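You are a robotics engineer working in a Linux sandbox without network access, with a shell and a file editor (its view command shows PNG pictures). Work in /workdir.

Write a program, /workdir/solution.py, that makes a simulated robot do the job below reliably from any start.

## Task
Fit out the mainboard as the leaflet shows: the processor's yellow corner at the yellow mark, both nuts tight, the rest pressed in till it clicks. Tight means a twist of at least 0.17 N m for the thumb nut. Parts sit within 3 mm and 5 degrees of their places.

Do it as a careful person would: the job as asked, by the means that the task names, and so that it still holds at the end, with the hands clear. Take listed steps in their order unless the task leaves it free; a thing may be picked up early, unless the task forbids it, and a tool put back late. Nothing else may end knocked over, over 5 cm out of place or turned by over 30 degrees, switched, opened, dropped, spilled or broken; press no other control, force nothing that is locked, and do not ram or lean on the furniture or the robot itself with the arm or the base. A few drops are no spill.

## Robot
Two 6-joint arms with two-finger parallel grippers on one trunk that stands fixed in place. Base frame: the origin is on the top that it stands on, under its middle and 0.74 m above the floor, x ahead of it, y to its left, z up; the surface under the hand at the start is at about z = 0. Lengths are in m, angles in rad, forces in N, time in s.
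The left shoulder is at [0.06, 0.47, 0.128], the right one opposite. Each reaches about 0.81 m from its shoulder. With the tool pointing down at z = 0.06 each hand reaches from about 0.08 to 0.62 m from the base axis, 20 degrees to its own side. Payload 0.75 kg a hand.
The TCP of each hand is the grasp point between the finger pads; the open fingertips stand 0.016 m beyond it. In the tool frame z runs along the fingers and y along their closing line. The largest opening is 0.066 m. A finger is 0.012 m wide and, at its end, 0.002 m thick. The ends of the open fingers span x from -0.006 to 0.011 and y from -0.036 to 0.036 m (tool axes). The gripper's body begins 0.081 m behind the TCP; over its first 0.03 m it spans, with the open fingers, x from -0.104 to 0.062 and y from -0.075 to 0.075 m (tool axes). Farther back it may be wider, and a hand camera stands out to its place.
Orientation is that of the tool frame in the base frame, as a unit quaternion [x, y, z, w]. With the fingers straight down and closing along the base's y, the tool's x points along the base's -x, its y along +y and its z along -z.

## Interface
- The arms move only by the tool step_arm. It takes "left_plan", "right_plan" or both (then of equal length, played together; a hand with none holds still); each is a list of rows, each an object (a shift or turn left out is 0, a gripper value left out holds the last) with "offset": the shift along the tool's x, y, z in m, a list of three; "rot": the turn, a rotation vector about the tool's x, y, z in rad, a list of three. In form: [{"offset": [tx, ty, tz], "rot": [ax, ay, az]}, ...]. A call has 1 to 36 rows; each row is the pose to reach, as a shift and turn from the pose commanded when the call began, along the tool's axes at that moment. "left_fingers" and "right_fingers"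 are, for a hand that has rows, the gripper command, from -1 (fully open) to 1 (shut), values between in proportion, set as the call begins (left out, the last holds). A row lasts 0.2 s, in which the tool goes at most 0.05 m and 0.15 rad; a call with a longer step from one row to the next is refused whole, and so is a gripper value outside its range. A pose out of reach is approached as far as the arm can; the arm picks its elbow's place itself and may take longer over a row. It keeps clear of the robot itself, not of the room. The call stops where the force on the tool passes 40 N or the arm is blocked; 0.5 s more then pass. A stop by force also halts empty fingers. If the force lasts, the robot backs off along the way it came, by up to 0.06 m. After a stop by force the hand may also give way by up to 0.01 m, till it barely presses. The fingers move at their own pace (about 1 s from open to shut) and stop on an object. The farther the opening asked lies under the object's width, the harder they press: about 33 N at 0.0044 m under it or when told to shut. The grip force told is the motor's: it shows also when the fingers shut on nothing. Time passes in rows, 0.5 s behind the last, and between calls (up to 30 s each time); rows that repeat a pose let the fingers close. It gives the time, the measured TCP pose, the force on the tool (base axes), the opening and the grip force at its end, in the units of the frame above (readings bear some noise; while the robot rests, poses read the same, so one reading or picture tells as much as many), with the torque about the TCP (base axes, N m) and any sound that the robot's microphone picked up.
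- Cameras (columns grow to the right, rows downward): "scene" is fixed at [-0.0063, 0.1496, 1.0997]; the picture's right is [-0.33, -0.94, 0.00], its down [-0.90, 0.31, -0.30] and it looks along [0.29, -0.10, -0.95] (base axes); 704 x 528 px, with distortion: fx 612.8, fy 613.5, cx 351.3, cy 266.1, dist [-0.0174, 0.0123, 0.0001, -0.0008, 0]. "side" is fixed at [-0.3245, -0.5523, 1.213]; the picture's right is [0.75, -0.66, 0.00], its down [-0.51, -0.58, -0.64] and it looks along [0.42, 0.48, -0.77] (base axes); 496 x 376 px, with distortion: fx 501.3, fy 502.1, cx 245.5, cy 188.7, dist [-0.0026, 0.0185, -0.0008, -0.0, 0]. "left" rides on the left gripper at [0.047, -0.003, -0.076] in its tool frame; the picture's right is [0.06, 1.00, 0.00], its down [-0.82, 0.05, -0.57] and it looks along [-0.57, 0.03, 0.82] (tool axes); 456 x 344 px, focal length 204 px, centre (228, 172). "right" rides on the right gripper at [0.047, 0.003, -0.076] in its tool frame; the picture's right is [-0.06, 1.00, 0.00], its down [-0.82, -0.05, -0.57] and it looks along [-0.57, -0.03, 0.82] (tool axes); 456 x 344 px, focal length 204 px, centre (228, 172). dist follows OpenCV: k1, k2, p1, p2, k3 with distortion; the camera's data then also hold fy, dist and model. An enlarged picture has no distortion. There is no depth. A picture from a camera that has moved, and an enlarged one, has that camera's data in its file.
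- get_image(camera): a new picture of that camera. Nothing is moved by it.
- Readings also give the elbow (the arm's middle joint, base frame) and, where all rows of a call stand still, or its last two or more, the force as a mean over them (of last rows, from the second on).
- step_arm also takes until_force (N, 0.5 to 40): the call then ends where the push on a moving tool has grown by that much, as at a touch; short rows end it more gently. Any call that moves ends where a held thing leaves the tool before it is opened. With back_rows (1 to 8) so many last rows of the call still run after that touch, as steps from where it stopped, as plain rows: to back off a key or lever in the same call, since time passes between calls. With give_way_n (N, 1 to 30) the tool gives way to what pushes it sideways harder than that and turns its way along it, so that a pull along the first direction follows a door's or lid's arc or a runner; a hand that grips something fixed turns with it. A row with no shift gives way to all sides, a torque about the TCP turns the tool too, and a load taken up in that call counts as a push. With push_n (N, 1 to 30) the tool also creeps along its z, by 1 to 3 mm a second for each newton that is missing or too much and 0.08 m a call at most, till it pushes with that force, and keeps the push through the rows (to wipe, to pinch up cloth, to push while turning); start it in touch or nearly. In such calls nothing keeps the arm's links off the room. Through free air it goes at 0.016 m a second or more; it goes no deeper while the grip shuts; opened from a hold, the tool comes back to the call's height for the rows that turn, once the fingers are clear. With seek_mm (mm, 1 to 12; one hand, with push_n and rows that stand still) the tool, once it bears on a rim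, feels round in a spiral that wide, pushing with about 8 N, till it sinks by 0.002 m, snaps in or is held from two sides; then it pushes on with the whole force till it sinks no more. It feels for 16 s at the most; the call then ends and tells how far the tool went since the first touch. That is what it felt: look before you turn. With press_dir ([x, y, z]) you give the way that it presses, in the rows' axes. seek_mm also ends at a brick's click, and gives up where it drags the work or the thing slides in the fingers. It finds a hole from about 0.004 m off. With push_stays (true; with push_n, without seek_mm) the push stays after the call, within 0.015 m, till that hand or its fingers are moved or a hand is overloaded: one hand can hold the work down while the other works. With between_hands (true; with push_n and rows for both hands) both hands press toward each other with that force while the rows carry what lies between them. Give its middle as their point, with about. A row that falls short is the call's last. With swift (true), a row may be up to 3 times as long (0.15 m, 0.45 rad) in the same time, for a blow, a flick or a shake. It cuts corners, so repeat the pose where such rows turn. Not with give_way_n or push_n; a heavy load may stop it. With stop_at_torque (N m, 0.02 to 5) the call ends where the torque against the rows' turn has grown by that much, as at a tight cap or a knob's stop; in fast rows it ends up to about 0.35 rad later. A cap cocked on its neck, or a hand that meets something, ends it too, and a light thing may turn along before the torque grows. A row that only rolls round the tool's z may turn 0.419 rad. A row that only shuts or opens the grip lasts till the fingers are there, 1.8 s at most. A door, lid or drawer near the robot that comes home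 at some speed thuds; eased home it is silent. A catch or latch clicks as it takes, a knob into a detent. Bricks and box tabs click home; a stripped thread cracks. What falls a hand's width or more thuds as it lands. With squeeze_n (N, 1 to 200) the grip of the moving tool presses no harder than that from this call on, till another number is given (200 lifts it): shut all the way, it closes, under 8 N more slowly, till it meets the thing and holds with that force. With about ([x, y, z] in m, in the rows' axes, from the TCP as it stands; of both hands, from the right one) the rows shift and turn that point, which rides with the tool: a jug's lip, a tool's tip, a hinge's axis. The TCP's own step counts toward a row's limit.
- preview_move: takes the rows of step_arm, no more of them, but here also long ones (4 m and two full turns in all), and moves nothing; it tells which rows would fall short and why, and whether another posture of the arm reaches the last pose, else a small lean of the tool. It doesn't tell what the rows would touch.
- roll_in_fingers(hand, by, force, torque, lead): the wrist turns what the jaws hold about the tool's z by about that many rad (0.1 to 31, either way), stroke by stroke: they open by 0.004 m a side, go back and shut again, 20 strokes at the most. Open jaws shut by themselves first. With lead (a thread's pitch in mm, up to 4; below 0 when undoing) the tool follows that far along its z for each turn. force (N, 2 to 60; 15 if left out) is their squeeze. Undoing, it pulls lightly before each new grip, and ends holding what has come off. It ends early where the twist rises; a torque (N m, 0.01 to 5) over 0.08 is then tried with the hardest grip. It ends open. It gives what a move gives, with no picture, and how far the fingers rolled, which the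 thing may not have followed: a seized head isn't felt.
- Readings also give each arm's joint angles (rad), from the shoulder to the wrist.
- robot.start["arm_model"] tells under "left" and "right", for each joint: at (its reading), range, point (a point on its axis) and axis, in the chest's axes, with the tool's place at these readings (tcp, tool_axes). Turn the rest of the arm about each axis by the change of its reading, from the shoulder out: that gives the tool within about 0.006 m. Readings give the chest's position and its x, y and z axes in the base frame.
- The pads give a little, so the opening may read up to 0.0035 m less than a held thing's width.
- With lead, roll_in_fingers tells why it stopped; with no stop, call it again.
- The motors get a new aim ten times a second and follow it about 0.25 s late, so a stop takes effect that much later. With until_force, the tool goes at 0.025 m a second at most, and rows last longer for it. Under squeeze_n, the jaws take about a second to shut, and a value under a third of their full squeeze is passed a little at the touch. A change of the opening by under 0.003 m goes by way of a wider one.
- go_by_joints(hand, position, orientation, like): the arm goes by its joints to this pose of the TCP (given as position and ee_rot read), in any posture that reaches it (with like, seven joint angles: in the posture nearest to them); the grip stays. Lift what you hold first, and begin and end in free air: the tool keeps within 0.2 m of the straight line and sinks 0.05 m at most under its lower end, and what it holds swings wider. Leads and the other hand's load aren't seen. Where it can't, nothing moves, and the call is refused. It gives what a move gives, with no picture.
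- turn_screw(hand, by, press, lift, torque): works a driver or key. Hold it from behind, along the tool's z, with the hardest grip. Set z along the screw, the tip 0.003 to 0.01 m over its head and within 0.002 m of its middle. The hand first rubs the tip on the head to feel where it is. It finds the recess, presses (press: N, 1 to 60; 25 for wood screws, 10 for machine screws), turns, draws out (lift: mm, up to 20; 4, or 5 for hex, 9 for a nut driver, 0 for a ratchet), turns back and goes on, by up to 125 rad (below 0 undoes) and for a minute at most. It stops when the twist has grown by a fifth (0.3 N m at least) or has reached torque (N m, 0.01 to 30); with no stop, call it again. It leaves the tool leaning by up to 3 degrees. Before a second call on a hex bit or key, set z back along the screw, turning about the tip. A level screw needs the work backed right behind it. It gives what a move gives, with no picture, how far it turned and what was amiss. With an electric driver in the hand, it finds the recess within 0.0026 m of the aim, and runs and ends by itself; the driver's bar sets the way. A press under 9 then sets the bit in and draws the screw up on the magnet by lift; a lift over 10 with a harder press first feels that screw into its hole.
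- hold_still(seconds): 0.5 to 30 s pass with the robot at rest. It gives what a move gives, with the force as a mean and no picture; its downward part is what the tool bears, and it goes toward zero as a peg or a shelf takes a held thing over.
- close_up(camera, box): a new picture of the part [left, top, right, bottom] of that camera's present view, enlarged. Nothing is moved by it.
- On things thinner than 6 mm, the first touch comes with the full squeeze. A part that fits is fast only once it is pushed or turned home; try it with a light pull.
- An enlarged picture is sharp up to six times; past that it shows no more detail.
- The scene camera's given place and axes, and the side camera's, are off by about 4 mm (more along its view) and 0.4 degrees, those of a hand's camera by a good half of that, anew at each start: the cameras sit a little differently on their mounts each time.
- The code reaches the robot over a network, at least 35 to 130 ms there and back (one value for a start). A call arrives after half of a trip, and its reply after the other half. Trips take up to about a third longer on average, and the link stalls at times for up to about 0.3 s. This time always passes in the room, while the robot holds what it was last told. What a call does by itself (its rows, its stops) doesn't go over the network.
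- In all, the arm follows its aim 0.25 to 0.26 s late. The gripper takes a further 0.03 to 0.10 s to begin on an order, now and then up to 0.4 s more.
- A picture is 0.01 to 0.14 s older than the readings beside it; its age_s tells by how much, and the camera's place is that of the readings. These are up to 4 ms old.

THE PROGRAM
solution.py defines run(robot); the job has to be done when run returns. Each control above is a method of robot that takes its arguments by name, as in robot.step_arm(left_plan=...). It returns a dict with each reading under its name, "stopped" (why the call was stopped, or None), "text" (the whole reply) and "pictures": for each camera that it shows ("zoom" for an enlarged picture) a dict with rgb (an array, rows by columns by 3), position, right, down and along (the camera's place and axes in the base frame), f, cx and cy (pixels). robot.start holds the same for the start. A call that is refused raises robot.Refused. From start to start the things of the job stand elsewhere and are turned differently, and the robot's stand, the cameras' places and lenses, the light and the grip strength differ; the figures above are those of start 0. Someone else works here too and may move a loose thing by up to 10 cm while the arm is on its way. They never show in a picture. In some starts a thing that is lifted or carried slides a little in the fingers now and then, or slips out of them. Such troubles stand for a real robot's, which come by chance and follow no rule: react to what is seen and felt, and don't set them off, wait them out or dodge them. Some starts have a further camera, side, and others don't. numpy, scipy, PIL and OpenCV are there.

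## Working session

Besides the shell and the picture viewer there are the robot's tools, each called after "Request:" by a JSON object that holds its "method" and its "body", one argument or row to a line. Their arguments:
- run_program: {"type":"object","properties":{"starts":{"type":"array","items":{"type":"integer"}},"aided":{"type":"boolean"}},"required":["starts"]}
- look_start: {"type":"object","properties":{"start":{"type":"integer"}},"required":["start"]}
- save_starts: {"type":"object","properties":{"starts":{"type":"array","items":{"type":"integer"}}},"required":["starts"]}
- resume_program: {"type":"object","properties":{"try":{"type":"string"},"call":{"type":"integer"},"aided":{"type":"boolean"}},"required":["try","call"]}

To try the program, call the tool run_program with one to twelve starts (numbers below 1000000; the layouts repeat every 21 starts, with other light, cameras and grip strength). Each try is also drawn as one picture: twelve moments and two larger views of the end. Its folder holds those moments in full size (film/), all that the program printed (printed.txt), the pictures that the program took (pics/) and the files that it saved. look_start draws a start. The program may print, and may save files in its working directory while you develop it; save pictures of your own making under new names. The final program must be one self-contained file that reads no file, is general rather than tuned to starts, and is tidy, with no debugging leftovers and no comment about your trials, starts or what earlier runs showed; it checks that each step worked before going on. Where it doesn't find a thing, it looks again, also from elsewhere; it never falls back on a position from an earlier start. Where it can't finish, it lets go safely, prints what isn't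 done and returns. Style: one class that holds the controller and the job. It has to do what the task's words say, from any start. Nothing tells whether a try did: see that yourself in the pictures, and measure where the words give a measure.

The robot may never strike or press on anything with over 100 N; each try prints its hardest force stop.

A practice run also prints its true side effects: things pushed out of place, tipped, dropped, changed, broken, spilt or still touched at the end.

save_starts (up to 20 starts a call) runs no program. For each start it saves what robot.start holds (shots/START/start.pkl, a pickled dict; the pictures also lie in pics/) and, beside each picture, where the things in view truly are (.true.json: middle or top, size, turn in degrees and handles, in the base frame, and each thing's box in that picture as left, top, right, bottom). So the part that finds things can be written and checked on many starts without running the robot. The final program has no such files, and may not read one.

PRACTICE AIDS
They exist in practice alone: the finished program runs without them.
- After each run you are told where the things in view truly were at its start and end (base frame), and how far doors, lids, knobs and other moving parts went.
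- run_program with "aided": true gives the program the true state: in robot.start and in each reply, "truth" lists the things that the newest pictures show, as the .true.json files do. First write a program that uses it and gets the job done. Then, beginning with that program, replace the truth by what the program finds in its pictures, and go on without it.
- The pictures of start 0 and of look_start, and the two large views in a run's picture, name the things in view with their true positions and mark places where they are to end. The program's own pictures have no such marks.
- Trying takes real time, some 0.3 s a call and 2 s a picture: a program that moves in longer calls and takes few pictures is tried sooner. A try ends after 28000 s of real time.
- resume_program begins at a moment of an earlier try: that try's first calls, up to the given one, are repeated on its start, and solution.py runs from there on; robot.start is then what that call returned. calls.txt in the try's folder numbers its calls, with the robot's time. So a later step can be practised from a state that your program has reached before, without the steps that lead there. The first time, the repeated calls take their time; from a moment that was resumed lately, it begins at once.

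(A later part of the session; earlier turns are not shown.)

```bash
cd /workdir && cat src/e_parts.py src/f_motion.py
```

```text
# ---------------------------------------------------------------- things and the ways to hold them

TIP = np.array([1.75, 0, 16]) * MM
WIDEST = 66 * MM


class Thing:
    def __init__(self, name, shape, T=None):
        self.name, self.shape, self.pose = name, shape, T


class Part(Thing):
    """A part of the kit. Its seat is given on the board; it fits there in `turns` equal turns about its z.

    A pinch is (place of the fingertips, closing axis, width) in the part's own axes.
    """

    def __init__(self, name, shape, seat, turns, pinches, lean, rim, probe, force):
        super().__init__(name, shape)
        self.seats = [flat_pose(*np.array(seat) * MM, 2 * np.pi * k / turns) for k in range(turns)]
        self.rim, self.probe, self.force = rim * MM, probe, force
        self.done, self.stand = False, None
        self.skin = shape.skin(8)
        self.surroundings = np.array(list(itertools.product(*zip(shape.low - 12 * MM, shape.high + 12 * MM))))
        self.grasps = []
        for place, axis, width in pinches:
            for angle in np.linspace(-lean, lean, 1 + 2 * round(lean / 6)) * DEG:
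                along = turn(np.array(axis) * angle) @ -UP
                for closing in np.array([axis, np.negative(axis)]):
                    R = np.array([np.cross(closing, along), closing, along]).T
                    cost = abs(angle) / 0.3 + norm(np.array(place[:2])) / 20
                    self.grasps.append((pose(np.array(place) * MM - R @ TIP, R), width * MM, cost))


ACROSS_X, ACROSS_Y = (1, 0, 0), (0, 1, 0)


def round_pinches(height, width):
    return [((0, 0, height), (np.cos(a), np.sin(a), 0), width) for a in np.arange(6) * np.pi / 6]


def kit():
    """The parts in the order of the leaflet."""
    memory = [((0, y, 20), ACROSS_X, 6.7) for y in (0, -15, 15)]
    card = [((x, 0, 32), ACROSS_Y, 8.1) for x in (0, 15, -15)]
    both = (ACROSS_X, ACROSS_Y)
    nut = [((0, 0, 8), ACROSS_X, 24)]
    return [
        Part("processor", PROCESSOR, (-22, 22, 23), 1, [((0, 0, 2.6), axis, 30) for axis in both], 6, 2.7, 0, 0),
        Part("cooler", COOLER, (-22, 22, 29), 2, [((0, 0, 22), axis, 52) for axis in both], 24, 19.5, 0, 0),
        Part("first nut", NUT, (-22, 65, 34), 2, nut, 0, 17.5, 0, 0),
        Part("second nut", NUT, (-22, -21, 34), 2, nut, 0, 17.5, 0, 0),
        Part("beeper", BEEPER, (21, -30, 22.5), 12, round_pinches(4, 13.6), 18, 4.7, 5, 15),
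        Part("fan", FAN, (-22, 22, 65.5), 4, [((0, 0, 4), axis, 49.8) for axis in both], 18, 6, 5, 20),
        Part("first memory module", MEMORY, (45, 18, 20.7), 1, memory, 42, 6.2, 15, 30),
        Part("second memory module", MEMORY, (75, 18, 20.7), 1, memory, 42, 6.2, 15, 30),
        Part("network card", NETWORK_CARD, (-36, -48, 20.7), 1, card, 42, 6.2, 15, 30),
        Part("sound card", SOUND_CARD, (-36, -76, 20.7), 1, card, 42, 6.2, 15, 30),
        Part("heat sink", SINK, (37, -69, 20.2), 2, [((0, 0, 8), axis, 27.9) for axis in both], 24, 1.6, 10, 15),
        Part("boot stick", STICK, (73, -68, 22.5), 2, [((0, 0, 32), ACROSS_Y, 7.2), ((0, 0, 32), ACROSS_X, 17)], 42,
             10.5, 10, 25),
    ]


# ---------------------------------------------------------------- the job

class Trouble(Exception):
    """A step did not work out."""


class Job:
    """Controls the robot and fits out the mainboard."""

    def __init__(self, robot):
        self.robot = robot
        self.left, self.right = Arm("left", robot.start), Arm("right", robot.start)
        self.tints = {name: tint_of(picture["rgb"]) for name, picture in robot.start["pictures"].items()}
        self.board, self.parts = Thing("board", BOARD), kit()
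        self.fixtures = [Thing("base", ARM_BASE, flat_pose(*arm.shoulder[:2])) for arm in (self.left, self.right)]
        self.clicks, self.random = 0, np.random.RandomState(0)

    # ------------------------------------------------------------ moving

    def call(self, control, **arguments):
        reply = getattr(self.robot, control)(**arguments)
        self.left.read(reply), self.right.read(reply)
        self.clicks += "snap" in reply["text"] or "click" in reply["text"]
        return reply

    def send(self, arm, aims, opening=None, **options):
        """One call that commands these angles, row by row."""
        steps = gap(inv(arm.forward(arm.aim)) @ arm.forward(np.array(aims)), np.eye(4))
        options[arm.hand + "_plan"] = [{"offset": list(step[:3]), "rot": list(step[3:])} for step in steps]
        if opening is not None:
            options[arm.hand + "_fingers"] = float(np.clip(1 - 2 * opening / WIDEST, -1, 1))
        arm.aim = aims[-1]
        return self.call("step_arm", **options)

    def follow(self, arm, path, pace=1.0, rest=1, wrench=None, **options):
        """Runs through a list of angles, in free air or pushing with a wrench. Returns why it stopped short, if so."""
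        path = np.vstack([arm.angles, path])
        steps = gap(arm.forward(path[1:]), arm.forward(path[:-1]))
        length = np.r_[0, np.cumsum(np.maximum(norm(steps[:, :3]) / 0.034, norm(steps[:, 3:]) / 0.11) + 1e-6)]
        marks = np.linspace(0, length[-1], 2 + int(length[-1] / pace))
        path = np.stack([np.interp(marks, length, joint) for joint in path.T], 1)
        aims = list(arm.aims(path, np.zeros(6) if wrench is None else wrench))
        aims = list(np.linspace(arm.aim, aims[0], 2 + int(abs(aims[0] - arm.aim).max() / 0.025))[1:-1]) + aims
        aims += aims[-1:] * (rest + (length[-1] > 1))
        for first in range(0, len(aims), 36):
            reply = self.send(arm, aims[first:first + 36], **options)
            stopped = reply["stopped"] or ("out of reach" in reply["text"] and "out of reach")
            if stopped:
                arm.aim = arm.angles
                return stopped
        if wrench is None:
            arm.sag = arm.sag + (arm.angles - path[-1]) * np.clip(length[-1] / 3, 0.4, 0.9)
        return None

    def line(self, arm, goal, pace=1.0, **options):
        return self.follow(arm, arm.straight(arm.tool(), goal), pace, **options)

    def push(self, arm, goal, point, force):
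        """Goes toward the goal with an added force (N) downward at a point."""
        force = -force * UP
        return self.line(arm, goal, 0.12, wrench=np.r_[force, np.cross(point - arm.tool()[:3, 3], force)])

    def ease(self, arm):
        """Stops pushing."""
        self.follow(arm, [arm.angles], wrench=np.zeros(6))

    def settle(self, arm, goal, within=0.7 * MM, tries=3):
        """Corrects in free air till the fingertips are at their goal."""
        for _ in range(tries):
            miss = gap(goal @ pose(TIP), arm.tool() @ pose(TIP))
            if norm(miss[:3]) < within and norm(miss[3:]) < within / (60 * MM):
                break
            self.line(arm, goal)

    def grip(self, arm, opening, **options):
        rows = 2 + int(abs(opening - arm.opening) / (12 * MM))
        return self.send(arm, [arm.aim] * rows, opening, **options)

    def route(self, arm, goal, opening=None):
        """A clear way to the goal: straight up, over in an arch and straight down."""
        share = np.linspace(0, 1, 32)[1:-1, None]
        for lean, bend in ((0, 0), (0.12, 0), (0.25, 0.15), (0.4, 0.35), (0.45, 0.15), (0.7, 0.6), (0.8, 0.3)):
            for height in (0, 0.11, 0.15, 0.2):
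                up, down = (arm.rising(T, height) for T in (arm.tool(), goal))
                over = up[-1] + (down[-1] - up[-1]) * share
                over += np.sin(np.pi * share) ** 0.7 * (0, -lean, bend, 0, lean - bend, 0)
                over[:, 4] = np.minimum(over[:, 4], 2.1 + abs(np.cos(np.pi * share[:, 0])))
                path = np.vstack([up, over, down[::-1]])
                if self.is_clear(arm, path, opening):
                    return path
        raise Trouble("no clear way for the arm")

    def travel(self, arm, goal, opening=None):
        if self.follow(arm, self.route(arm, goal, opening), opening=opening):
            raise Trouble("the arm was stopped on its way")

    def park(self, arm):
        """Takes the hand out of the way of the work and of the scene camera."""
        side = np.sign(arm.shoulder[1])
        self.travel(arm, pose((0.2, 0.6 * side, 0.3), turn(UP * 0.75 * side) @ turn((0, np.pi, 0))))

    # ------------------------------------------------------------ keeping clear

    def things(self, *without):
        held = (self.left.load, self.right.load)
        return [thing for thing in [self.board] + self.fixtures + self.parts
                if thing.pose is not None and thing not in without + held]

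    def clearance(self, points, limit, *without):
        """How far the points keep from the table and the things on it, up to a limit."""
        limit = min(limit, points[:, 2].min())
        low, high = points.min(0), points.max(0)
        for thing in self.things(*without):
            middle = apply(thing.pose, thing.shape.middle)
            if norm(np.clip(middle, low, high) - middle) < norm(thing.shape.high - thing.shape.middle) + limit:
                limit = thing.shape.distance(apply(inv(thing.pose), points), limit)
        return limit

    def is_clear(self, arm, path, opening=None):
        """Whether the hand and its load keep well away from everything, and no closer than at the ends."""
        if arm.room(path).min() < min(0, arm.room(path[0])):
            return False
        points = hand_skin(max(arm.opening, opening or 0), 15)
        if arm.load:
            points = np.vstack([points, apply(arm.grasp, arm.load.skin)])
        tools = arm.tool(path)
        ends = [self.clearance(apply(tools[k], points), 0.03) - 2 * MM for k in (0, -1)]
        for T in tools[1:-1]:
            wanted = min(0.03, *(end + 0.4 * norm(T[:2, 3] - tools[k][:2, 3]) for end, k in zip(ends, (0, -1))))
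            if self.clearance(apply(T, points), wanted) < wanted:
                return False
        return True
```

```bash
cd /workdir && cat src/g_seeing.py src/h_handling.py
```

```text
    # ------------------------------------------------------------ seeing with a hand's camera

    def look(self, arm, points=None):
        """A picture from the hand, enlarged around the points if there are any."""
        view = View(self.robot.get_image(camera=arm.hand)["pictures"][arm.hand], self.tints[arm.hand]) \
            if points is None else self.enlarge(arm.hand, arm.view(), points)
        view.pose = arm.camera()
        return view

    def enlarge(self, camera, whole, points):
        pixels = np.clip(whole.project(points), 0, whole.size)
        half = whole.size / 2 * np.clip(np.max(np.ptp(pixels, axis=0) / whole.size), 0.2, 1)
        middle = np.clip((pixels.min(0) + pixels.max(0)) / 2, half, whole.size - half)
        box = [int(v) for v in (*(middle - half), *(middle + half))]
        return View(self.robot.close_up(camera=camera, box=box)["pictures"]["zoom"], self.tints[camera])

    def scenery(self, arm, *without):
        """All that may hide or lie behind a thing in the hand's pictures, as (shape, pose) pairs."""
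        tool = arm.tool()
        pairs = [(thing.shape, thing.pose) for thing in self.things(*without)]
        if arm.load and arm.load not in without:
            pairs.append((arm.load.shape, tool @ arm.grasp))
        return pairs + [(fingers(arm.opening, 1.5), tool)]

    def sight_board(self, arm, views):
        """Learns the arm's errors from the board. Returns the board's pose as the arm sees it from here."""
        camera, board = arm.camera(), self.board.pose
        there = lever(board[:3, 3] - camera[:3, 3])
        doubt = np.linalg.cholesky(there @ arm.camera_doubt(arm.angles) @ there.T) * 1.5
        others = self.scenery(arm, self.board)
        fit = Fit(views[:1], BOARD, board, doubt, others, 2000)
        fit = Fit(views, BOARD, fit.pose, spread(3, 1.5), others, 0)
        self.note("board", arm, views, fit, others)
        if fit.score < 0.4:
            return None
        back = np.linalg.inv(there)
        seen = board @ inv(fit.pose) @ camera
        arm.learn(arm.angles, seen, back @ fit.covariance @ back.T)
        for view in views:
            view.pose = arm.camera()
        return arm.camera() @ inv(seen) @ board

    def calibrate(self, arm, count):
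        """Looks at the board from postures that tell most about the arm's errors."""
        random = np.random.RandomState(0)
        centre, postures = self.board.pose[:3, 3], []
        while len(postures) < 150:
            back = turn(UP * random.uniform(0, 2 * np.pi)) @ turn((random.uniform(0, 0.7), 0, 0))
            R = back @ turn(UP * random.uniform(0, 2 * np.pi)) @ turn((np.pi + 0.15, 0, 0))
            T = pose(centre + back[:, 2] * random.uniform(0.22, 0.3), R) @ inv(arm.mount)
            angles = arm.solve(T)
            if (arm.room(angles) > 0.15 and abs(angles[3]) < 1.3
                    and self.clearance(apply(T, hand_skin(WIDEST, 15)), 0.06) >= 0.06):
                postures.append(angles)
        postures = np.array(postures)
        for _ in range(count):
            gain = np.linalg.slogdet(arm.slopes(postures) @ arm.covariance @ np.swapaxes(arm.slopes(postures), 1, 2)
                                     + arm.NOISE)[1]
            best = np.argmax(gain - 1.2 * abs(postures - arm.angles).max(1))
            self.travel(arm, arm.tool(postures[best]), WIDEST)
            self.sight_board(arm, [self.look(arm), self.look(arm, apply(self.board.pose, BOARD.corners * 0.6))])
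            postures = np.delete(postures, best, 0)

    def sight_part(self, arm, part, doubt):
        """Finds a lying part anew from close by. Returns whether it is there."""
        views = [self.look(arm, apply(part.pose, part.surroundings))]
        others = self.scenery(arm, part)
        fit = locate(views[0], part.shape, part.pose, doubt, others, 1500)
        self.note(part.name, arm, views, fit, others)
        if fit.score > 0.25:
            part.pose = fit.pose
        return fit.score > 0.25

    def sight_load(self, arm, views):
        """Finds how the part sits between the fingers. Returns whether it is there."""
        tool = arm.tool()
        doubt = np.diag([0.5 * MM, 1.5 * MM, 3 * MM, 0.6 * DEG, 2.5 * DEG, 0.6 * DEG])
        doubt = lever(tool[:3, :3] @ (arm.grasp[:3, 3] - TIP)) @ np.kron(np.eye(2), tool[:3, :3]) @ doubt
        others = self.scenery(arm, arm.load)
        fit = locate(views[0], arm.load.shape, tool @ arm.grasp, doubt, others, 800)
        self.note("held " + arm.load.name, arm, views, fit, others)
        if fit.score > 0.25:
            arm.grasp = inv(tool) @ fit.pose
        return fit.score > 0.25

    # ------------------------------------------------------------ handling

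    def strain(self, arm, T):
        """How awkward it is to bring the tool down to T; infinite where the arm cannot."""
        angles = arm.solve(T)
        room = np.minimum(arm.room(angles), arm.room(arm.solve(shifted(T, UP * 0.05))))
        return np.where(room > 0.04, abs(angles[..., 3]) + abs(angles[..., 5]) / 4 + 0.1 / (abs(room) + 0.05), np.inf)

    def elbow_room(self, part, T, width):
        """The opening that keeps the fingers best clear of the part and all else at T, and by how much."""
        openings = np.minimum(width + np.array([16, 12, 8, 5]) * MM, WIDEST)
        clear = [min((opening - width) / 2, self.clearance(apply(T, hand_skin(opening, 5)), 8 * MM, part, part.stand))
                 for opening in openings]
        return openings[np.argmax(clear)], max(clear)

    def choose_grasp(self, arm, part, goals):
        """The best (grasp, width, goal) for taking the part from where it is to one of the goals."""
        grasps, widths, costs = map(np.array, zip(*part.grasps))
        costs = costs + self.strain(arm, part.pose @ grasps)
        costs = np.array([costs + self.strain(arm, goal @ grasps) for goal in goals])
        best, choice = np.inf, None
        for g, k in zip(*np.unravel_index(np.argsort(costs, None)[:150], costs.shape)):
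            if costs[g, k] >= best:
                break
            cost = costs[g, k]
            for T in (part.pose, goals[g]):
                clear = self.elbow_room(part, T @ grasps[k], widths[k])[1]
                cost += max(0, 4 * MM - clear) / (2 * MM) if clear > -1.5 * MM else np.inf
            if cost < best:
                best, choice = cost, (grasps[k], widths[k], goals[g])
        return choice

    def pick(self, arm, part, grasp, width):
        opening = self.elbow_room(part, part.pose @ grasp, width)[0]
        self.travel(arm, shifted(part.pose @ grasp, UP * 0.05), WIDEST)
        if not self.sight_part(arm, part, spread(6, 6, 0.4, 0.5)):
            raise Trouble("it is not where it was seen")
        above = shifted(part.pose @ grasp, UP * (part.shape.high[2] - apply(grasp, TIP)[2] + 6 * MM))
        self.line(arm, above, opening=opening)
        self.sight_part(arm, part, spread(2, 2, 0.4, 0.5))
        self.line(arm, part.pose @ grasp, 0.4)
        self.settle(arm, part.pose @ grasp, 1.0 * MM, 2)
        self.log('at grasp', mmdeg(gap(part.pose @ grasp, arm.tool())))
        self.grip(arm, 0)
        self.log('gripped', arm.opening, arm.squeeze, 'width', width)
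        if arm.opening < width - 6 * MM:
            raise Trouble("the fingers shut on nothing")
        arm.load, arm.grasp = part, inv(arm.tool()) @ part.pose
        self.line(arm, shifted(arm.tool(), UP * 0.05), 0.5)

    def line_up(self, arm, seat, height):
        """Brings the load to this height over its seat, by sight. Returns the seat's pose as the arm sees it."""
        part = arm.load
        self.travel(arm, shifted(self.board.pose @ seat, UP * (height + 0.025)) @ inv(arm.grasp))
        for k in range(2):
            near = apply(arm.tool() @ arm.grasp, part.surroundings)
            views = [self.look(arm), self.look(arm, np.vstack([near, apply(self.board.pose @ seat, part.surroundings)]))]
            old = arm.grasp
            if not self.sight_load(arm, views[1:]):
                raise Trouble("it is no longer in the fingers")
            self.log('grasp change', mmdeg(gap(arm.grasp, old)))
            board = self.sight_board(arm, views)
            if board is None:
                raise Trouble("the board is not where it was seen")
            goal = shifted(board @ seat, UP * height) @ inv(arm.grasp)
            self.log('off', mmdeg(gap(goal, arm.tool())))
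            self.line(arm, goal, 0.5)
            self.settle(arm, goal)
        self.log('off', mmdeg(gap(goal, arm.tool())))
        return board @ seat

    def sink(self, arm, part, seat):
        """Presses the load down, harder where it resists. Returns whether it got past the rim of its seat."""
        clicks, force = self.clicks, 0
        start = arm.tool() @ arm.grasp
        top = height = start[2, 3] - seat[2, 3]
        for _ in range(16):
            step = np.clip(height / 3, 1.5 * MM, 4 * MM)
            goal = pose(np.r_[start[:2, 3], seat[2, 3] + height - step], start[:3, :3])
            stopped = self.push(arm, goal @ inv(arm.grasp), goal[:3, 3], force)
            before, height = height, (arm.tool() @ arm.grasp)[2, 3] - seat[2, 3]
            self.log('  sink', force, where(self, arm, seat), arm.force)
            entered = height < max(part.rim - 2.5 * MM, part.rim / 2) or (force > 0 and height < top - 0.9 * MM)
            if self.clicks > clicks or stopped or height < -3 * MM:
                break
            if before - height < step / 2:
                if force >= (part.force if entered else part.probe):
                    break
                force += 5
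        return entered or self.clicks > clicks

    def insert(self, arm, seat, count, wander):
        """Sets the load down on its seat again and again, till it goes in. Returns whether it did."""
        part, lead = arm.load, np.zeros(3)
        for k in range(count):
            wanted = shifted(seat, np.r_[self.random.randn(2) * wander, 0])
            at = [shifted(wanted, lead + UP * (part.rim + z * MM)) @ inv(arm.grasp) for z in (4, -2.5)]
            clicks = self.clicks
            self.line(arm, shifted(arm.tool(), UP * max(0, at[0][2, 3] - arm.tool()[2, 3])), 0.4)
            self.line(arm, at[0], 0.4)
            self.line(arm, at[1], 0.12, wrench=np.zeros(6))
            miss = (arm.tool() @ arm.grasp - wanted)[:3, 3]
            self.log('touch', (wanted - seat)[:2, 3] / MM, where(self, arm, seat), arm.force)
            if self.clicks > clicks or (norm(miss[:2]) < 1.1 * MM or miss[2] < part.rim - 2 * MM) and self.sink(arm, part, seat):
                return True
            lead[:2] -= 0.5 * miss[:2]
        return False

    def let_go(self, arm, opening):
        self.ease(arm)
        self.grip(arm, opening)
        arm.load.pose, arm.load = arm.tool() @ arm.grasp, None
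        self.line(arm, shifted(arm.tool(), UP * 0.045), 0.6)

    def press_home(self, arm, part, seat):
        """Presses on the part's top with the fingertips. Returns whether it clicked."""
        clicks, T = self.clicks, arm.tool()
        top = apply(seat, (0, 0, part.shape.solids[0][1][0, 2] * MM))
        T = pose(top - T[:3, :3] @ TIP, T[:3, :3])
        self.line(arm, shifted(T, UP * 0.012), opening=2.5 * MM)
        self.grip(arm, 2.5 * MM)
        self.settle(arm, shifted(T, UP * 0.01))
        self.line(arm, T, 0.15, wrench=np.zeros(6))
        for force in (8, 16, 22, 27, 31, 35):
            stopped = self.push(arm, shifted(arm.tool(), -UP * MM), top, force)
            self.log('  press', force, mmdeg(gap(arm.tool(), T)), arm.force)
            if self.clicks > clicks or stopped or arm.tool()[2, 3] < T[2, 3] - 3 * MM:
                break
        self.ease(arm)
        self.line(arm, shifted(arm.tool(), UP * 0.04), 0.6)
        return self.clicks > clicks
```

```bash
cd /workdir && cat src/x_dev.py; echo ------; cat /tmp/x3.py; echo ------; cat /tmp/x4.py; echo -----; cat tools/mock.py; cat tools/lg.sh /tmp/sum.sh; cat tools/nv.py tools/lay.py tools/lib.py tools/err.py
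```

```text
import pickle, time, os, traceback
np.set_printoptions(precision=2,suppress=True,linewidth=220)
LEAF=Shape([taper(block(0,0,193,420,0,0,"hidden"),block(0,0,8,420,265,265,"hidden"))])
POLE=Shape([disc(0,0,48,0,30,"hidden"),disc(0,0,20,30,500,"hidden")])
def truth_pose(t):
    c=np.array(t['centre']); R=turn(UP*t['yaw']*DEG)@turn([t['tilt']*DEG,0,0])
    return pose(c-R@[0,0,t['size'][2]/2],R)
class Dev(Job):
    def __init__(s,robot):
        super().__init__(robot); s.f=open('log.txt','w'); s.notes=[]; s.n=0; s.t=robot.start['time']; s.calls=[]; s.truth={}; s.quiet=True
        class R:
            def __getattr__(_,name):
                if name in('start','Refused'): return getattr(robot,name)
                def f(**k):
                    r=getattr(robot,name)(**k); s.n+=1; s.t=r.get('time',s.t); s.last=r
                    for t in r.get('truth') or []: s.truth.setdefault(t['name'],[]).append((s.n,t))
                    return r
                return f
        s.robot=R()
    def log(s,*a): print('[%d %.1f]'%(s.n,s.t),*a,file=s.f,flush=True)
    def call(s,control,**k):
        r=super().call(control,**k)
        s.calls.append((s.n,control,{a:b for a,b in k.items() if 'plan' not in a},s.left.aim.copy(),s.left.angles.copy(),s.left.force,r['text']))
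        extra=[l for l in r['text'].splitlines() if not l.startswith(('left_','right_','time','chest','truth','left joints allow','right joints allow','stops so far'))]
        if extra or r['stopped']: s.log('  reply',control,r['stopped'],'|',' '.join(extra)[:400])
        return r
    def note(s,what,arm,views,fit,others):
        s.notes.append(dict(n=s.n,what=what,hand=arm and arm.hand,views=[(np.clip(v.rgb,0,255).astype(np.uint8),v.f,v.centre,v.pose.copy()) for v in views],pose=fit.pose,score=fit.score,
            others=[([k for k,v in globals().items() if v is sh] or [sh.solids],T) for sh,T in others],tool=arm and arm.tool(),angles=arm and arm.angles,opening=arm and arm.opening))
        s.log('fit',len(s.notes)-1,what,'score %.2f count %d'%(fit.score,fit.count),'sd',np.sqrt(np.diag(fit.covariance))/np.r_[[MM]*3,[DEG]*3])
    def from_truth(s):
        T={}
        import sys; sys.path.insert(0,'/workdir/tools'); from lay import layout
        c=[t for t in s.robot.start['truth'] if t['name'] in('processor cooler','cooler fan','chip heat sink')][0]
        L=[l for l in map(layout,range(20)) if any(norm(np.array(t['centre'])-c['centre'])<.002 and t['name']==c['name'] for t in l)][0]
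        for t in L: T.setdefault(t['name'],[]).append(t)
        s.board.pose=truth_pose(T['mainboard test rig'][0]); s.board.pose[2,3]=0
        names={'processor':'processor','cooler':'processor cooler','nut':'thumb nut','beeper':'beeper','fan':'cooler fan','module':'memory module','network card':'network card','sound card':'sound card','sink':'chip heat sink','stick':'boot stick'}
        for p in s.parts:
            n=[v for k,v in names.items() if p.name.endswith(k)][0]
            if T.get(n): p.pose=truth_pose(T[n].pop()); p.true_name=n
        s.fixtures+=[Thing('leaflet',LEAF,flat_pose(.61,.2)),Thing('pole',POLE,np.eye(4))]
        if s.parts[0].pose is not None: s.fixtures.append(Thing('rest',REST,s.parts[0].pose)); s.parts[0].stand=s.fixtures[-1]
        H=s.parts[-1].pose@pose((-.046,-.03,-.005)); s.fixtures.append(Thing('holder',HOLDER,H))
    def dump(s):
        if "MOCK" in globals(): return
        pickle.dump(dict(notes=s.notes,calls=s.calls,truth=s.truth),open('log.pkl','wb'))
def mmdeg(g): return g/np.r_[[MM]*3,[DEG]*3]
def run(robot):
    s=Dev(robot)
    try: experiment(s)
    except Exception: s.log(traceback.format_exc()); print("CRASH")
    s.dump()

def where(s,a,seat): return mmdeg(gap(inv(seat)@a.tool()@a.grasp,np.eye(4)))
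def inspect(s,a,part,seat,tag=''):
    """fit board and the seated part from the present place; log the part's offset from its seat"""
    T=s.board.pose@seat; part.pose=T
    v=[s.look(a),s.look(a,apply(T,part.surroundings))]; B=s.sight_board(a,v)
    if B is None: return
    o=[(sh,B@inv(s.board.pose)@P) for sh,P in s.scenery(a,part)[:-1]]+s.scenery(a,part)[-1:]
    f=Fit(v[1:],part.shape,B@seat,spread(2,2,3,2),o,1500); s.note('seated '+part.name,a,v,f,o)
    s.log('SEATED',tag,part.name,mmdeg(gap(inv(B@seat)@f.pose,np.eye(4)))); return f.pose
def where(s,a,seat): return mmdeg(gap(inv(seat)@a.tool()@a.grasp,np.eye(4)))
def inspect(s,a,part,seat,tag=''):
    """fit board and the seated part from the present place; log the part's offset from its seat"""
    T=s.board.pose@seat; part.pose=T
    v=[s.look(a),s.look(a,apply(T,part.surroundings))]; B=s.sight_board(a,v)
    if B is None: return
    o=[(sh,B@inv(s.board.pose)@P) for sh,P in s.scenery(a,part)[:-1]]+s.scenery(a,part)[-1:]
    f=Fit(v[1:],part.shape,B@seat,spread(2,2,3,2),o,1500); s.note('seated '+part.name,a,v,f,o)
    tr=[t for n,t in s.truth.get(part.true_name,[]) if n==s.n and norm(np.array(t['centre'][:2])-T[:2,3])<.015]
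    s.log('SEATED',tag,part.name,mmdeg(gap(inv(B@seat)@f.pose,np.eye(4))),tr and (tr[0]['centre'],tr[0]['yaw'],tr[0]['tilt'])); return f.pose
def save_state(s,name):
    pickle.dump({k:v for k,v in s.__dict__.items() if k in('left','right','board','parts','fixtures','tints','clicks','random')},open(name+'.pkl','wb')); s.log('SAVED',name)
------
def experiment(s):
    s.from_truth(); a=s.left
    s.park(s.right); s.calibrate(a,6); s.log('errors',a.errors*1e3)
    for p in s.parts:
        if 'nut' in p.name or p.pose is None or abs(p.pose[2,2])<.9: continue
        try:
            c=s.choose_grasp(a,p,[s.board.pose@x for x in p.seats])
            if c is None: s.log('NO GRASP',p.name); continue
            G,w,goal=c; seat=inv(s.board.pose)@goal; s.log('=====',p.name,'tilt',np.degrees(np.arccos(-G[2,2])))
            s.pick(a,p,G,w); n=s.clicks
            for wander in(0,.0006,.001):
                S=s.line_up(a,seat,p.rim+.005)
                if s.insert(a,S,4,wander): break
                s.line(a,shifted(a.tool(),UP*.02))
            else: s.log('FAILED')
            if p.name=='first memory module' and s.clicks>n:
                s.ease(a); b=a.aim.copy(); s.stiff=[]
                for j in range(6):
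                    for d in(1,-1,0):
                        s.send(a,[b+np.eye(6)[j]*d*[.03,.012,.012,.03,.02,.06][j]]*2); s.log('STIFF',j,d,(a.aim-a.angles)*1e3,gap(a.forward(a.angles+1e-6*np.eye(6)),a.forward(a.angles))/1e-6@np.r_[s.last['left_force'],s.last['left_torque']])
            s.let_go(a,min(w+.005,WIDEST))
            if p.force and s.clicks==n: s.press_home(a,p,S)
            s.grip(a,WIDEST); inspect(s,a,p,seat)
        except Trouble as e:
            s.log('TROUBLE',e); 
            if a.load: return
------
def stiff(s,a):
    s.ease(a); b=a.aim.copy()
    for j in range(6):
        for d in(1,-1):
            s.send(a,[b+np.eye(6)[j]*d*[.03,.012,.012,.03,.02,.06][j]]*3); s.log('STIFF',j,d,'%.4f %.3f'%((a.aim-a.angles)[j],(gap(a.forward(a.angles+1e-6*np.eye(6)),a.forward(a.angles))/1e-6@np.r_[s.last['left_mean force'],s.last['left_torque']])[j]))
def experiment(s):
    s.from_truth(); a=s.left; done=False
    s.park(s.right); s.calibrate(a,6); s.log('errors',a.errors*1e3)
    for i,p in enumerate(s.parts[6:10]):
        if p.pose is None or abs(p.pose[2,2])<.9: continue
        try:
            c=s.choose_grasp(a,p,[s.board.pose@x for x in p.seats])
            if c is None: s.log('NO GRASP',p.name); continue
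            G,w,goal=c; seat=inv(s.board.pose)@goal; s.log('=====',p.name,'tilt',np.degrees(np.arccos(-G[2,2])))
            s.pick(a,p,G,w); n=s.clicks
            S=s.line_up(a,seat,p.rim+.005); lead=np.zeros(3)
            for trial in range(3):
                for k in range(5):
                    at=[shifted(S,lead+UP*(p.rim+z*MM))@inv(a.grasp) for z in(4,-2.5)]
                    s.line(a,shifted(a.tool(),UP*max(0,at[0][2,3]-a.tool()[2,3])),.4); s.line(a,at[0],.4); s.line(a,at[1],.12,wrench=np.zeros(6))
                    miss=(a.tool()@a.grasp-S)[:3,3]; s.log('touch',where(s,a,S),a.force); lead[:2]-=.5*miss[:2]
                    if norm(miss[:2])<.0009: break
                if (i+trial)%3==2:
                    R=a.tool()[:3,:3]; r=s.send(a,[a.aim]*3,push_n=28,seek_mm=2,press_dir=list(-UP@R)); s.log('SEEK',where(s,a,S),a.force)
                    a.aim=a.angles if r['stopped'] else a.angles-a.sag
                else:
                    P=(a.tool()@a.grasp)[:3,3]; T=a.tool(); X,Y=S[:3,0],S[:3,1]
                    if 'mem' in p.name: X,Y=Y,X
                    def go(tag,F,f=0*UP,m=0):
                        f=f-F*UP; s.line(a,shifted(pose(np.r_[T[:2,3],a.tool()[2,3]],T[:3,:3]),-UP*.0015),.2,rest=2,wrench=np.r_[f,np.cross(P-T[:3,3],f)+m*UP]); s.log(' ',tag,F,where(s,a,S),a.force)
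                    go('down',8)
                    for tag,f,m in(('along+',4*X,0),('along-',-4*X,0),('across+',2.5*Y,0),('across-',-2.5*Y,0),('yaw+',0*X,.2),('yaw-',0*X,-.2)): go(tag,8,f,m)
                    for F in(15,22,28):
                        if s.clicks==n: go('down',F)
                    if s.clicks==n:
                        for tag,f in(('along+',8*X),('along-',-8*X)):
                            if s.clicks==n: go(tag,22,f)
                if s.clicks>n: break
                s.ease(a)
            else: s.log('FAILED')
            if s.clicks>n and not done: stiff(s,a); done=True
            s.let_go(a,min(w+.005,WIDEST)); s.grip(a,WIDEST); inspect(s,a,p,seat)
        except Trouble as e:
            s.log('TROUBLE',e); 
            if a.load: return
-----
"""mock.py start... : runs solution.py against a kinematic stand-in (oracle vision, no physics); for logic and planning only"""
import sys, os, pickle, time, glob, json, numpy as np
sys.path.insert(0,'/workdir/tools'); from lay import layout
src=open('/workdir/solution.py').read(); G={'__name__':'sol'}; exec(compile(src,'/workdir/solution.py','exec'),G); globals().update({k:v for k,v in G.items() if k!='__name__'})
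SH={'processor':PROCESSOR,'processor cooler':COOLER,'thumb nut':NUT,'beeper':BEEPER,'cooler fan':FAN,'memory module':MEMORY,'network card':NETWORK_CARD,'sound card':SOUND_CARD,'chip heat sink':SINK,'boot stick':STICK,'mainboard test rig':BOARD,'card holder':HOLDER}
def tpose(t):
    R=turn(UP*t['yaw']*DEG)@turn([t['tilt']*DEG,0,0]); return pose(np.array(t['centre'])-R@[0,0,t['size'][2]/2],R)
KIT=kit()
class Mock:
    class Refused(Exception): pass
    def __init__(s,i):
        s.start=pickle.load(open(f'/workdir/shots/{i}/start.pkl','rb')); s.start['truth']=layout(i); s.t=0; s.n=0
        s.arm={h:Arm(h,s.start) for h in('left','right')}; s.T={h:a.forward(a.angles) for h,a in s.arm.items()}; s.open={h:.066 for h in s.arm}; s.held={h:None for h in s.arm}
        s.cmd={h:a.forward(a.angles-np.array([0,.014,.01,0,0,0])) for h,a in s.arm.items()}
        s.things=[[SH[t['name']],tpose(t),t['name']] for t in s.start['truth'] if t['name'] in SH]
        s.board=[x for x in s.things if x[0] is BOARD][0]; s.board[1][2,3]=0
    def reply(s,text='',stopped=None):
        r={'time':s.t,'stopped':stopped,'text':text}
        for h,T in s.T.items():
            r.update({h+'_position':list(T[:3,3]),h+'_ee_rot':list(Rotation.from_matrix(T[:3,:3]).as_quat()),h+'_opening':s.open[h],h+'_grip_force':30*bool(s.held[h]),h+'_force':[0,0,0],h+'_torque':[0,0,0]})
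        return r
    def put(s,h,T):
        s.T[h]=T
        if s.held[h]: s.held[h][0][1]=T@s.held[h][1]
    def fingers(s,h,o):
        T=s.T[h]
        if s.held[h]:
            if o>s.open[h]: s.held[h]=None; s.open[h]=o
            return
        for x in s.things:
            if x[0] in(BOARD,HOLDER): continue
            L=inv(x[1])@T; w=0
            for dz in(.012,.008):
              for sg in(1,-1):
                far,_=x[0].cast(apply(L,[.002,sg*s.open[h]/2,dz]),np.array([L[:3,:3]@[0,-sg,0]]))
                if far[0]<s.open[h]: w=max(w,2*(s.open[h]/2-far[0]))
            if w>o: s.open[h]=w; s.held[h]=(x,inv(T)@x[1]); return
        s.open[h]=o
    def step_arm(s,**k):
        text=''; stopped=None
        for h in s.arm:
            rows=k.get(h+'_plan')
            if not rows: continue
            if not 1<=len(rows)<=36: raise s.Refused('rows')
            if h+'_fingers' in k: s.fingers(h,.033*(1-k[h+'_fingers']))
            T0=s.cmd[h]; prev=T0; m=3 if k.get('swift') else 1
            for row in rows:
                A=pose(k.get('about',(0,0,0))); T=T0@A@pose(row.get('offset',(0,0,0)),turn(row.get('rot',(0,0,0))))@inv(A); g=gap(inv(prev)@T,np.eye(4))
                if norm(g[:3])>.05*m or (norm(g[3:])>.15*m and not(norm(g[3:5])<1e-3 and abs(g[5])<.419)): raise s.Refused('long step %s'%g)
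                a=s.arm[h]; q=a.inverse(T)
                if (q<a.low).any() or (q>a.high).any() or norm(gap(a.forward(q),T))>1e-3: text='out of reach %s'%q; break
                s.cmd[h]=T; s.put(h,a.forward(np.clip(a.inverse(s.T[h]),q+np.array([0,.014,.01,0,0,0])-a.PLAY,q+np.array([0,.014,.01,0,0,0])+a.PLAY))); prev=T; s.t+=.2
            text+=s.push(h)
            if 'until_force' in k: stopped='touch'
        s.t+=.6; return s.reply(text,stopped)
    def push(s,h):
        if s.held[h]:
            P=s.held[h][0][1]
            for p in KIT:
                S=s.board[1]@p.seats[0]
                if p.shape is s.held[h][0][0] and norm((S-P)[:2,3])<.006 and P[2,3]<S[2,3]+1e-4:
                    s.put(h,shifted(s.T[h],(S-P)[:3,3])); return 'heard: snap' if p.force else ''
        return ''
    def hold_still(s,seconds): s.t+=seconds; return s.reply()
    def roll_in_fingers(s,hand,**k): s.t+=5; s.held[hand]=None; s.open[hand]=.032; return s.reply('the twist rose')
    def pic(s,camera):
        p=dict(s.start['pictures'][camera])
        if camera in s.arm: C=s.T[camera]@s.arm[camera].mount; p.update(position=C[:3,3],right=C[:3,0],down=C[:3,1],along=C[:3,2])
        return p
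    def get_image(s,camera): return {'pictures':{camera:s.pic(camera)}}
    def close_up(s,camera,box): return {'pictures':{'zoom':s.pic(camera)}}
def play(i):
    m=Mock(i)
    class Oracle:
        def __init__(s,views,shape,guess,spread,others=(),tries=0):
            c=[x[1] for x in m.things if x[0] is shape and norm((x[1]-guess)[:3,3])<.03]; s.pose=guess; s.score=.8*bool(c); s.count=99; s.state=np.zeros(spread.shape[1]); s.covariance=np.diag([.2*MM]*3+[.2*DEG]*3)**2
            if c:
                T=min(c,key=lambda T:norm((T-guess)[:3,3])); n={NUT:12,BEEPER:12,FAN:4,SINK:2,COOLER:2,STICK:2}.get(shape,1)
                s.pose=min((T@flat_pose(0,0,0,2*np.pi*k/n) for k in range(n)),key=lambda T:norm(gap(T,guess)[3:]))
    G['Fit']=Oracle; G['MOCK']=m; os.makedirs(f'/tmp/mock{i}',exist_ok=True); os.chdir(f'/tmp/mock{i}'); t=time.time(); G['run'](m)
    print('mock',i,'sim %.0f s, cpu %.0f s'%(m.t,time.time()-t)); return m
if __name__=='__main__':
    for i in sys.argv[1:]: play(int(i))
# lg.sh run pattern [cut] : compact log
grep -E "$2" /workdir/runs/$1/log.txt | grep -v "None | stops so far" | sed 's/^\[\([0-9]*\) [0-9.]*\]/\1/; s/ count [0-9]* sd.*//; s/\([0-9]\.[0-9]\)[0-9]*/\1/g; s/  */ /g; s/\[ /[/g; s/ \]/]/g; s/reply step_arm//; s/the commanded pose is now the measured one//g; s/stops so far.*//' | sed "s,stopped in row,stop,; s,(left hand),,"| cut -c1-${3:-120}
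cd /workdir; OMP_NUM_THREADS=1 python3 tools/mock.py "$@" | grep -v ^mock; for i in "$@"; do echo $i $(grep -E "===|TROU|NO |Error" /tmp/mock$i/log.txt | sed 's/\[[^]]*\]//; s/=====//; s/tilt \([0-9]*\).*/\1/; s/memory module/ram/; s/TROUBLE the fingers.*//') | cut -c1-250; done
"""nv.py run note[:view] ... : overlays of fits -> /tmp/a.png   (env C=cols W=width RAW=1)"""
exec(open('/workdir/tools/lib.py').read())
import os
LEAF=POLE=None
def load(run): return pickle.load(open(f'/workdir/runs/{run}/log.pkl','rb'))
def mkview(v):
    w=View.__new__(View); w.rgb=v[0].astype(np.float32); w.size=np.array(w.rgb.shape[1::-1]); w.f,w.centre,w.pose=v[1:4]; return w
def shape_of(what):
    for p in kit():
        if what.endswith(p.name): return p.shape
    return {'board':BOARD,'holder':HOLDER}.get(what.split()[-1])
def others_of(n): return [(globals()[k[0]] if isinstance(k[0],str) else Shape(k[0]),T) for k,T in n['others'] if not isinstance(k[0],str) or globals().get(k[0]) is not None]
if __name__=='__main__':
    ims=[];lab=[]; N=None
    for a in sys.argv[1:]:
        if '_start' in a: N=load(a)['notes']; continue
        i,_,j=a.partition(':'); n=N[int(i)]; v=mkview(n['views'][int(j or -1)])
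        ims.append(draw(v,[] if os.environ.get('RAW') else [(shape_of(n['what']),n['pose'])],others_of(n))); lab.append('%s %s %.2f'%(i,n['what'],n['score']))
    save(ims,int(os.environ.get('C',3)),w=int(os.environ.get('W',456)),labels=lab)
import json, numpy as np, glob
def layout(i):
    seen={}
    for f in glob.glob(f'/workdir/shots/{i}/pics/*.true.json'):
        for t in json.load(open(f))['things']: seen[(t['name'],tuple(t['centre']))]=t
    return list(seen.values())
import glob, pickle, sys, time
open('/tmp/_all.py','w').write(''.join(open(f).read() for f in sorted(glob.glob('/workdir/src/[a-w]_*.py')))); exec(compile(open('/tmp/_all.py').read(),'/tmp/_all.py','exec'))
np.set_printoptions(precision=2,suppress=True,linewidth=200)
def draw(view,items,others=(),k=2,gamma=0.7):
    im=cv2.resize((255*(np.clip(view.rgb,0,255)/255.)**gamma).astype(np.uint8),None,fx=k,fy=k,interpolation=cv2.INTER_CUBIC)
    for n,(shape,T) in enumerate(items):
        o=Outline(view,shape,T,list(others)+[x for j,x in enumerate(items) if j!=n],3.0)
        if not len(o.points): continue
        off,mer=o.search(3,2); good=(mer*(abs(off)<1.0)).max(1)>0.25
        for p,g in zip(o.pixels,good):
            cv2.circle(im,tuple(np.round((p*k-0.5)*4).astype(int)),2,(0,255,0) if g else (255,0,0),-1,cv2.LINE_8,2)
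    return im
def save(ims,cols,out='/tmp/a.png',w=None,labels=None):
    w=w or ims[0].shape[1]; h=w*3//4; o=[]
    for i,im in enumerate(ims):
        s=min(w/im.shape[1],h/im.shape[0]); im=cv2.resize(im,None,fx=s,fy=s,interpolation=cv2.INTER_AREA) if abs(s-1)>.02 else im
        c=np.zeros((h,w,3),np.uint8); c[:im.shape[0],:im.shape[1]]=im[:h,:w,::-1]
        cv2.putText(c,str(labels[i] if labels else i),(4,14),0,.5,(0,0,255),1); o.append(c)
    while len(o)%cols: o.append(o[0]*0)
    cv2.imwrite(out,np.vstack([np.hstack(o[i:i+cols]) for i in range(0,len(o),cols)]))
"""err.py run... : fit errors (mm; world xyz) against the truth"""
exec(open('/workdir/tools/nv.py').read().split("if __name__")[0])
names={'processor':('processor',3),'cooler':('processor cooler',21.25),'nut':('thumb nut',8),'beeper':('beeper',6.5),'fan':('cooler fan',7.5),'module':('memory module',18),'network card':('network card',28),'sound card':('sound card',28),'sink':('chip heat sink',8.5),'stick':('boot stick',23.5)}
R={}
for run in sys.argv[1:]:
    L=load(run); B=None
    for i,n in enumerate(L['notes']):
        k=[k for k in names if n['what'].endswith(k)]
        if not k or n['score']<.25: continue
        nm,h=names[k[0]]; c=apply(n['pose'],(0,0,h*MM))
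        t=[np.array(t['centre']) for m,t in L['truth'].get(nm,[]) if m==n['n']]
        if not t: continue
        e=min((c-x for x in t),key=norm)*1e3
        R.setdefault((k[0],n['what'].split()[0] if n['what'].startswith(('held','seated')) else 'lying'),{}).setdefault(run[-2:].strip('t'),[]).append(e[2])
for k in sorted(R): print(*k,' | '.join(r+': '+' '.join('%.1f'%x for x in v[:5]) for r,v in R[k].items()))
```

View /workdir/start0/pics/000_scene.png

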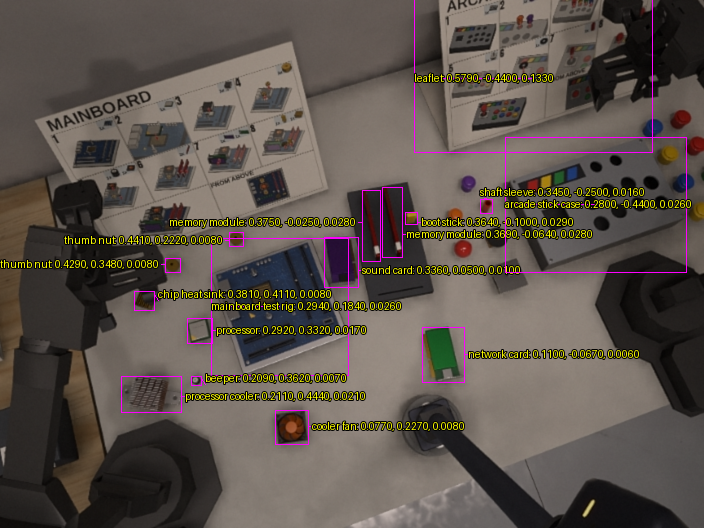

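```bash
cd /workdir && bash tools/lg.sh 021_start16 "====|touch|down|along|across|yaw|SEEK|SEATED|snap|FAIL" 100 | head -90
```

```text
20 ===== first memory module tilt 29.9
45 touch [0.4 0.2 6.0 0.0 0.1 -0.0] [-0.4 1.2 5.9]
46 down 8 [0.5 0.1 5.3 0.0 0.4 0.] [1.5 -3.4 8.2]
47 along+ 8 [0.4 0.3 4.9 0.1 0.4 -0.0] [0.6 5.3 10.5]
48 along- 8 [0.6 0.2 4.8 -0.0 0.2 -0.0] [-1.7 -1.2 13.3]
49 across+ 8 [0.9 0.6 4.7 -0.0 0.2 0.1] [2.2 3.9 14.0]
50 across- 8 [0.4 0.4 4.0 0.2 0.1 0.1] [-3.5 0.9 14.4]
51 yaw+ 8 [0.4 0.6 3.5 0.0 0.1 0.5] [-1.7 5.7 15.8]
52 yaw- 8 [0.6 0.7 3.5 0.1 0.7 -0.7] [-3.0 6.5 17.0]
53 down 15 [0.6 0.9 3.6 0.1 0.2 -0.1] [-1.1 2.4 17.3]
54 down 22 [0.6 0.7 2.4 0.2 0.2 -0.3] [-0.9 1.6 25.2]
55 down 28 [0.6 0.2 1.2 -0.0 0.3 -0.3] [-0.1 0.1 28.8]
56 along+ 22 [0.6 1. 0.5 0.0 0.4 -0.2] [2.1 11.1 26.5]
57 along- 22 [0.7 0.7 0.1 0.0 0.4 -0.2] [-2.9 -11.5 23.5]
61 touch [3.3 -4.3 0.9 -0.8 -0.4 -0.7] [3.2 -2.9 -10.3]
64 touch [2.6 0.2 7.8 0.0 -0.3 -0.8] [-5.7 17.3 4.8]
67 touch [-5.6 5.0 9.8 0.8 0.3 0.2] [0.4 0.1 2.1]
70 touch [-3.3 2.9 7.4 0.6 0.3 0.2] [-1. 2. 4.2]
73 touch [-0.8 1.2 7.2 0.5 0.1 0.2] [-0.1 0.8 6.1]
74 down 8 [-1.5 0.0 3.3 0.3 0.4 -0.1] [2.0 -1.4 6.0]
75 along+ 8 [-1.5 2.2 1.5 0.2 0.6 0.1] [3.6 2.7 7.3]
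76 along- 8 [-1.8 1.9 0.0 0.5 0.3 -0.0] [-1.6 -3.0 12.4]
77 across+ 8 [-1.8 2.2 0.1 0.5 0.3 0.1] [5.0 0.4 11.4]
78 across- 8 [-2.3 1.8 0.0 0.5 0.5 -0.0] [-3.0 -1.0 9.1]
79 yaw+ 8 [-2.3 1.9 -0.0 0.5 -0.0 0.9] [0.8 -0.3 9.7]
80 yaw- 8 [-2.4 2.2 0.0 0.5 1.0 -0.5] [2.0 0.4 10.1]
81 down 15 [-1.8 2.1 -0.1 0.5 0.5 -0.1] [-0.3 -0.3 16.4]
82 down 22 [-1.8 2.0 -0.3 0.6 0.4 0.1] [0.0 -0.4 22.0]
83 down 28 [-1.9 2.0 -0.4 0.6 0.4 0.1] [-0.7 0.2 29.7]
84 along+ 22 [-1.7 2.6 -0.2 0.8 0.4 0.1] [4.4 6.4 22.2]
85 along- 22 [-2.0 1.5 -0.5 0.5 0.1 0.2] [-2.0 -9.5 23.9]
89 touch [1.0 -1.1 5.6 0.2 0.1 -0.0] [-1.5 0.9 8.]
92 touch [2.1 0.1 5.6 0.6 -0.1 -0.0] [-2.5 3.2 9.8]
95 touch [-1.9 -0.9 5.3 0.3 0.2 0.0] [-0.5 2.4 8.1]
98 touch [-0.1 0.8 5.8 0.4 0.1 -0.0] [0.8 1.6 5.6]
99  stop 3 : it sank and bears again, or is held from two sides;  | the left tool went since the fir
99 SEEK [-5.4 6.4 -1.0 2.5 1.2 1.2] [-0.4 1.1 9.8]
100 FAILED
106 SEATED first memory module [-0.4 0.7 -3.5 -0.9 -0.3 -0.0] []
106 ===== second memory module tilt 17.9
131 touch [0.2 0.5 4.1 0.0 -0.1 -0.2] [-0.9 0.5 4.4]
132 down 8 [0.3 0.7 3.9 0.1 -0.2 -0.3] [-1.5 4.4 16.6]
133 along+ 8 [0.2 0.8 3.9 0.0 -0.2 -0.0] [1.7 7.7 17.2]
134 along- 8 [0.1 0.6 3.7 0.2 -0.3 -0.1] [-2.8 -2.8 16.4]
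135 across+ 8 [0.4 0.6 3.7 -0.0 -0.1 -0.0] [3.5 2.8 15.5]
136 across- 8 [0.2 0.1 3.6 -0.0 -0.4 0.0] [-5.4 1.3 13.0]
137 yaw+ 8 [0.1 0.4 3.7 0.0 -0.6 0.3] [-0.9 2.3 14.9]
138 yaw- 8 [0.4 0.6 3.6 -0.1 0.0 -0.9] [0.2 2.7 17.]
139 down 15 [0.5 0.6 3.5 -0.0 -0.2 -0.1] [-0.6 1.9 20.3]
140 down 22 [0.6 0.6 3.4 -0. -0.3 -0.1] [-1.4 1.2 27.9]
141 down 28 [0.7 0.6 3.2 0.0 -0.3 -0.4] [-1.3 -0.7 31.7]
142 along+ 22 [0.6 1. 2.8 0.1 -0.0 -0.4] [3.1 8.2 28.2]
143 along- 22 [0.5 0.5 2.6 0.0 -0.2 -0.2] [-3.6 -8.4 27.3]
147 touch [0.2 0.6 4.6 -0.0 0.0 0.0] [-1.8 -0.1 2.4]
148  None | the left tool went since the first touch: [0.0, -0.0, -0.0]
148 SEEK [0.0 1.4 2.5 0.4 -0.2 0.0] [-2.0 1.2 9.7]
152 touch [0.3 -0.1 5.4 -0.0 -0.1 -0.0] [-2.3 -0.6 6.]
153 down 8 [0.5 -0.1 4.2 -0.1 -0.3 -0.0] [0.5 -2.4 10.0]
154 along+ 8 [0.6 -0.0 3.3 -0.1 -0.3 -0.0] [0.0 3.9 12.4]
155 along- 8 [0.7 -0.1 3.0 -0.0 -0.3 -0.3] [-2.1 -4.2 15.]
156 across+ 8 [0.9 0.0 2.6 -0.2 -0.0 -0.0] [3.5 1.6 15.4]
157 across- 8 [0.6 -0.2 2.4 -0.1 -0.3 -0.0] [-5.4 1.4 17.2]
158 yaw+ 8 [0.6 -0.0 2.4 -0.1 -0.3 0.4] [-1.2 1.2 18.1]
159 yaw- 8 [0.7 0.0 2.1 -0.1 -0.0 -0.4] [-1.7 2.0 19.8]
160 down 15 [0.4 0.0 1.0 -0.0 0.0 -0.1] [-1.6 0.2 23.4]
161 down 22 [0.7 0.2 0.9 0.1 -0.1 -0.2] [-1.9 0.6 27.5]
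162 down 28 [0.9 0.2 0.8 0.0 -0.0 -0.0] [0.3 -1.1 30.4]
163 along+ 22 [0.6 0.1 0.7 -0.1 0.1 -0.2] [1.6 7.8 27.3]
164 along- 22 [0.8 0.0 0.5 0.0 -0.0 -0.1] [-4.3 -10.3 25.3]
165 FAILED
171 SEATED second memory module [0. -0.0 3.2 1.0 0.0 -0.0] ([0.1, 0.1, 0.0], 172.0, 2)
171 ===== network card tilt 6.0
196 touch [-0.2 0.1 5.9 0.0 0.2 -0.1] [1.7 -0.7 4.5]
197  None | the left tool went since the first touch: [0.0, -0.0, -0.0]
197 SEEK [-0.1 -0.1 4.5 -0.3 -0.0 0.2] [-2.2 2.1 9.6]
201 touch [0.2 -0.2 5.6 -0.1 0.0 0.2] [2.5 -1.5 7.4]
202 down 8 [0.2 0.0 4.3 -0.1 0.0 0.2] [-2.3 4.6 18.8]
203 along+ 8 [0.3 0.2 4.2 -0.1 0.0 0.0] [1.9 4.9 19.8]
204 along- 8 [0.3 -0.1 4.1 -0.2 -0.0 0.0] [-7.8 4.8 20.3]
205 across+ 8 [0.2 0.3 4.2 -0.1 0.0 0.2] [-1.4 6.7 17.1]
206 across- 8 [0.3 -0.1 4.1 -0.3 -0.0 0.0] [-2.8 0.7 14.4]
207 yaw+ 8 [0.3 -0.0 4.1 -0.2 -0.0 0.5] [-1.7 2.2 11.7]
208 yaw- 8 [0.3 0.0 4.0 -0.1 -0.0 -0.6] [-3.3 4.1 15.2]
209 down 15 [0.4 0.1 4.0 -0.0 -0.0 -0.5] [0.6 0.0 22.3]
210 down 22 [0.5 0.1 3.7 -0.2 0.0 -0.1] [-1.4 2.3 24.6]
211 down 28 [1.0 0.1 2.6 -0.1 -0.1 -0.0] [-0.7 0.9 33.4]
212 along+ 22 [1.0 0.5 2.7 -0.2 -0.1 0.0] [10.1 0.1 32.2]
213 along- 22 [1.1 -0.2 2.5 -0.0 -0.2 0.0] [-11.7 -0.1 29.2]
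217 touch [1.8 -0.5 5.9 -0.3 -0.6 -0.1] [0.3 -1.8 1.3]
220 touch [-1.5 1.0 8.3 0.3 0.2 -0.0] [0.7 1. 6.5]
```

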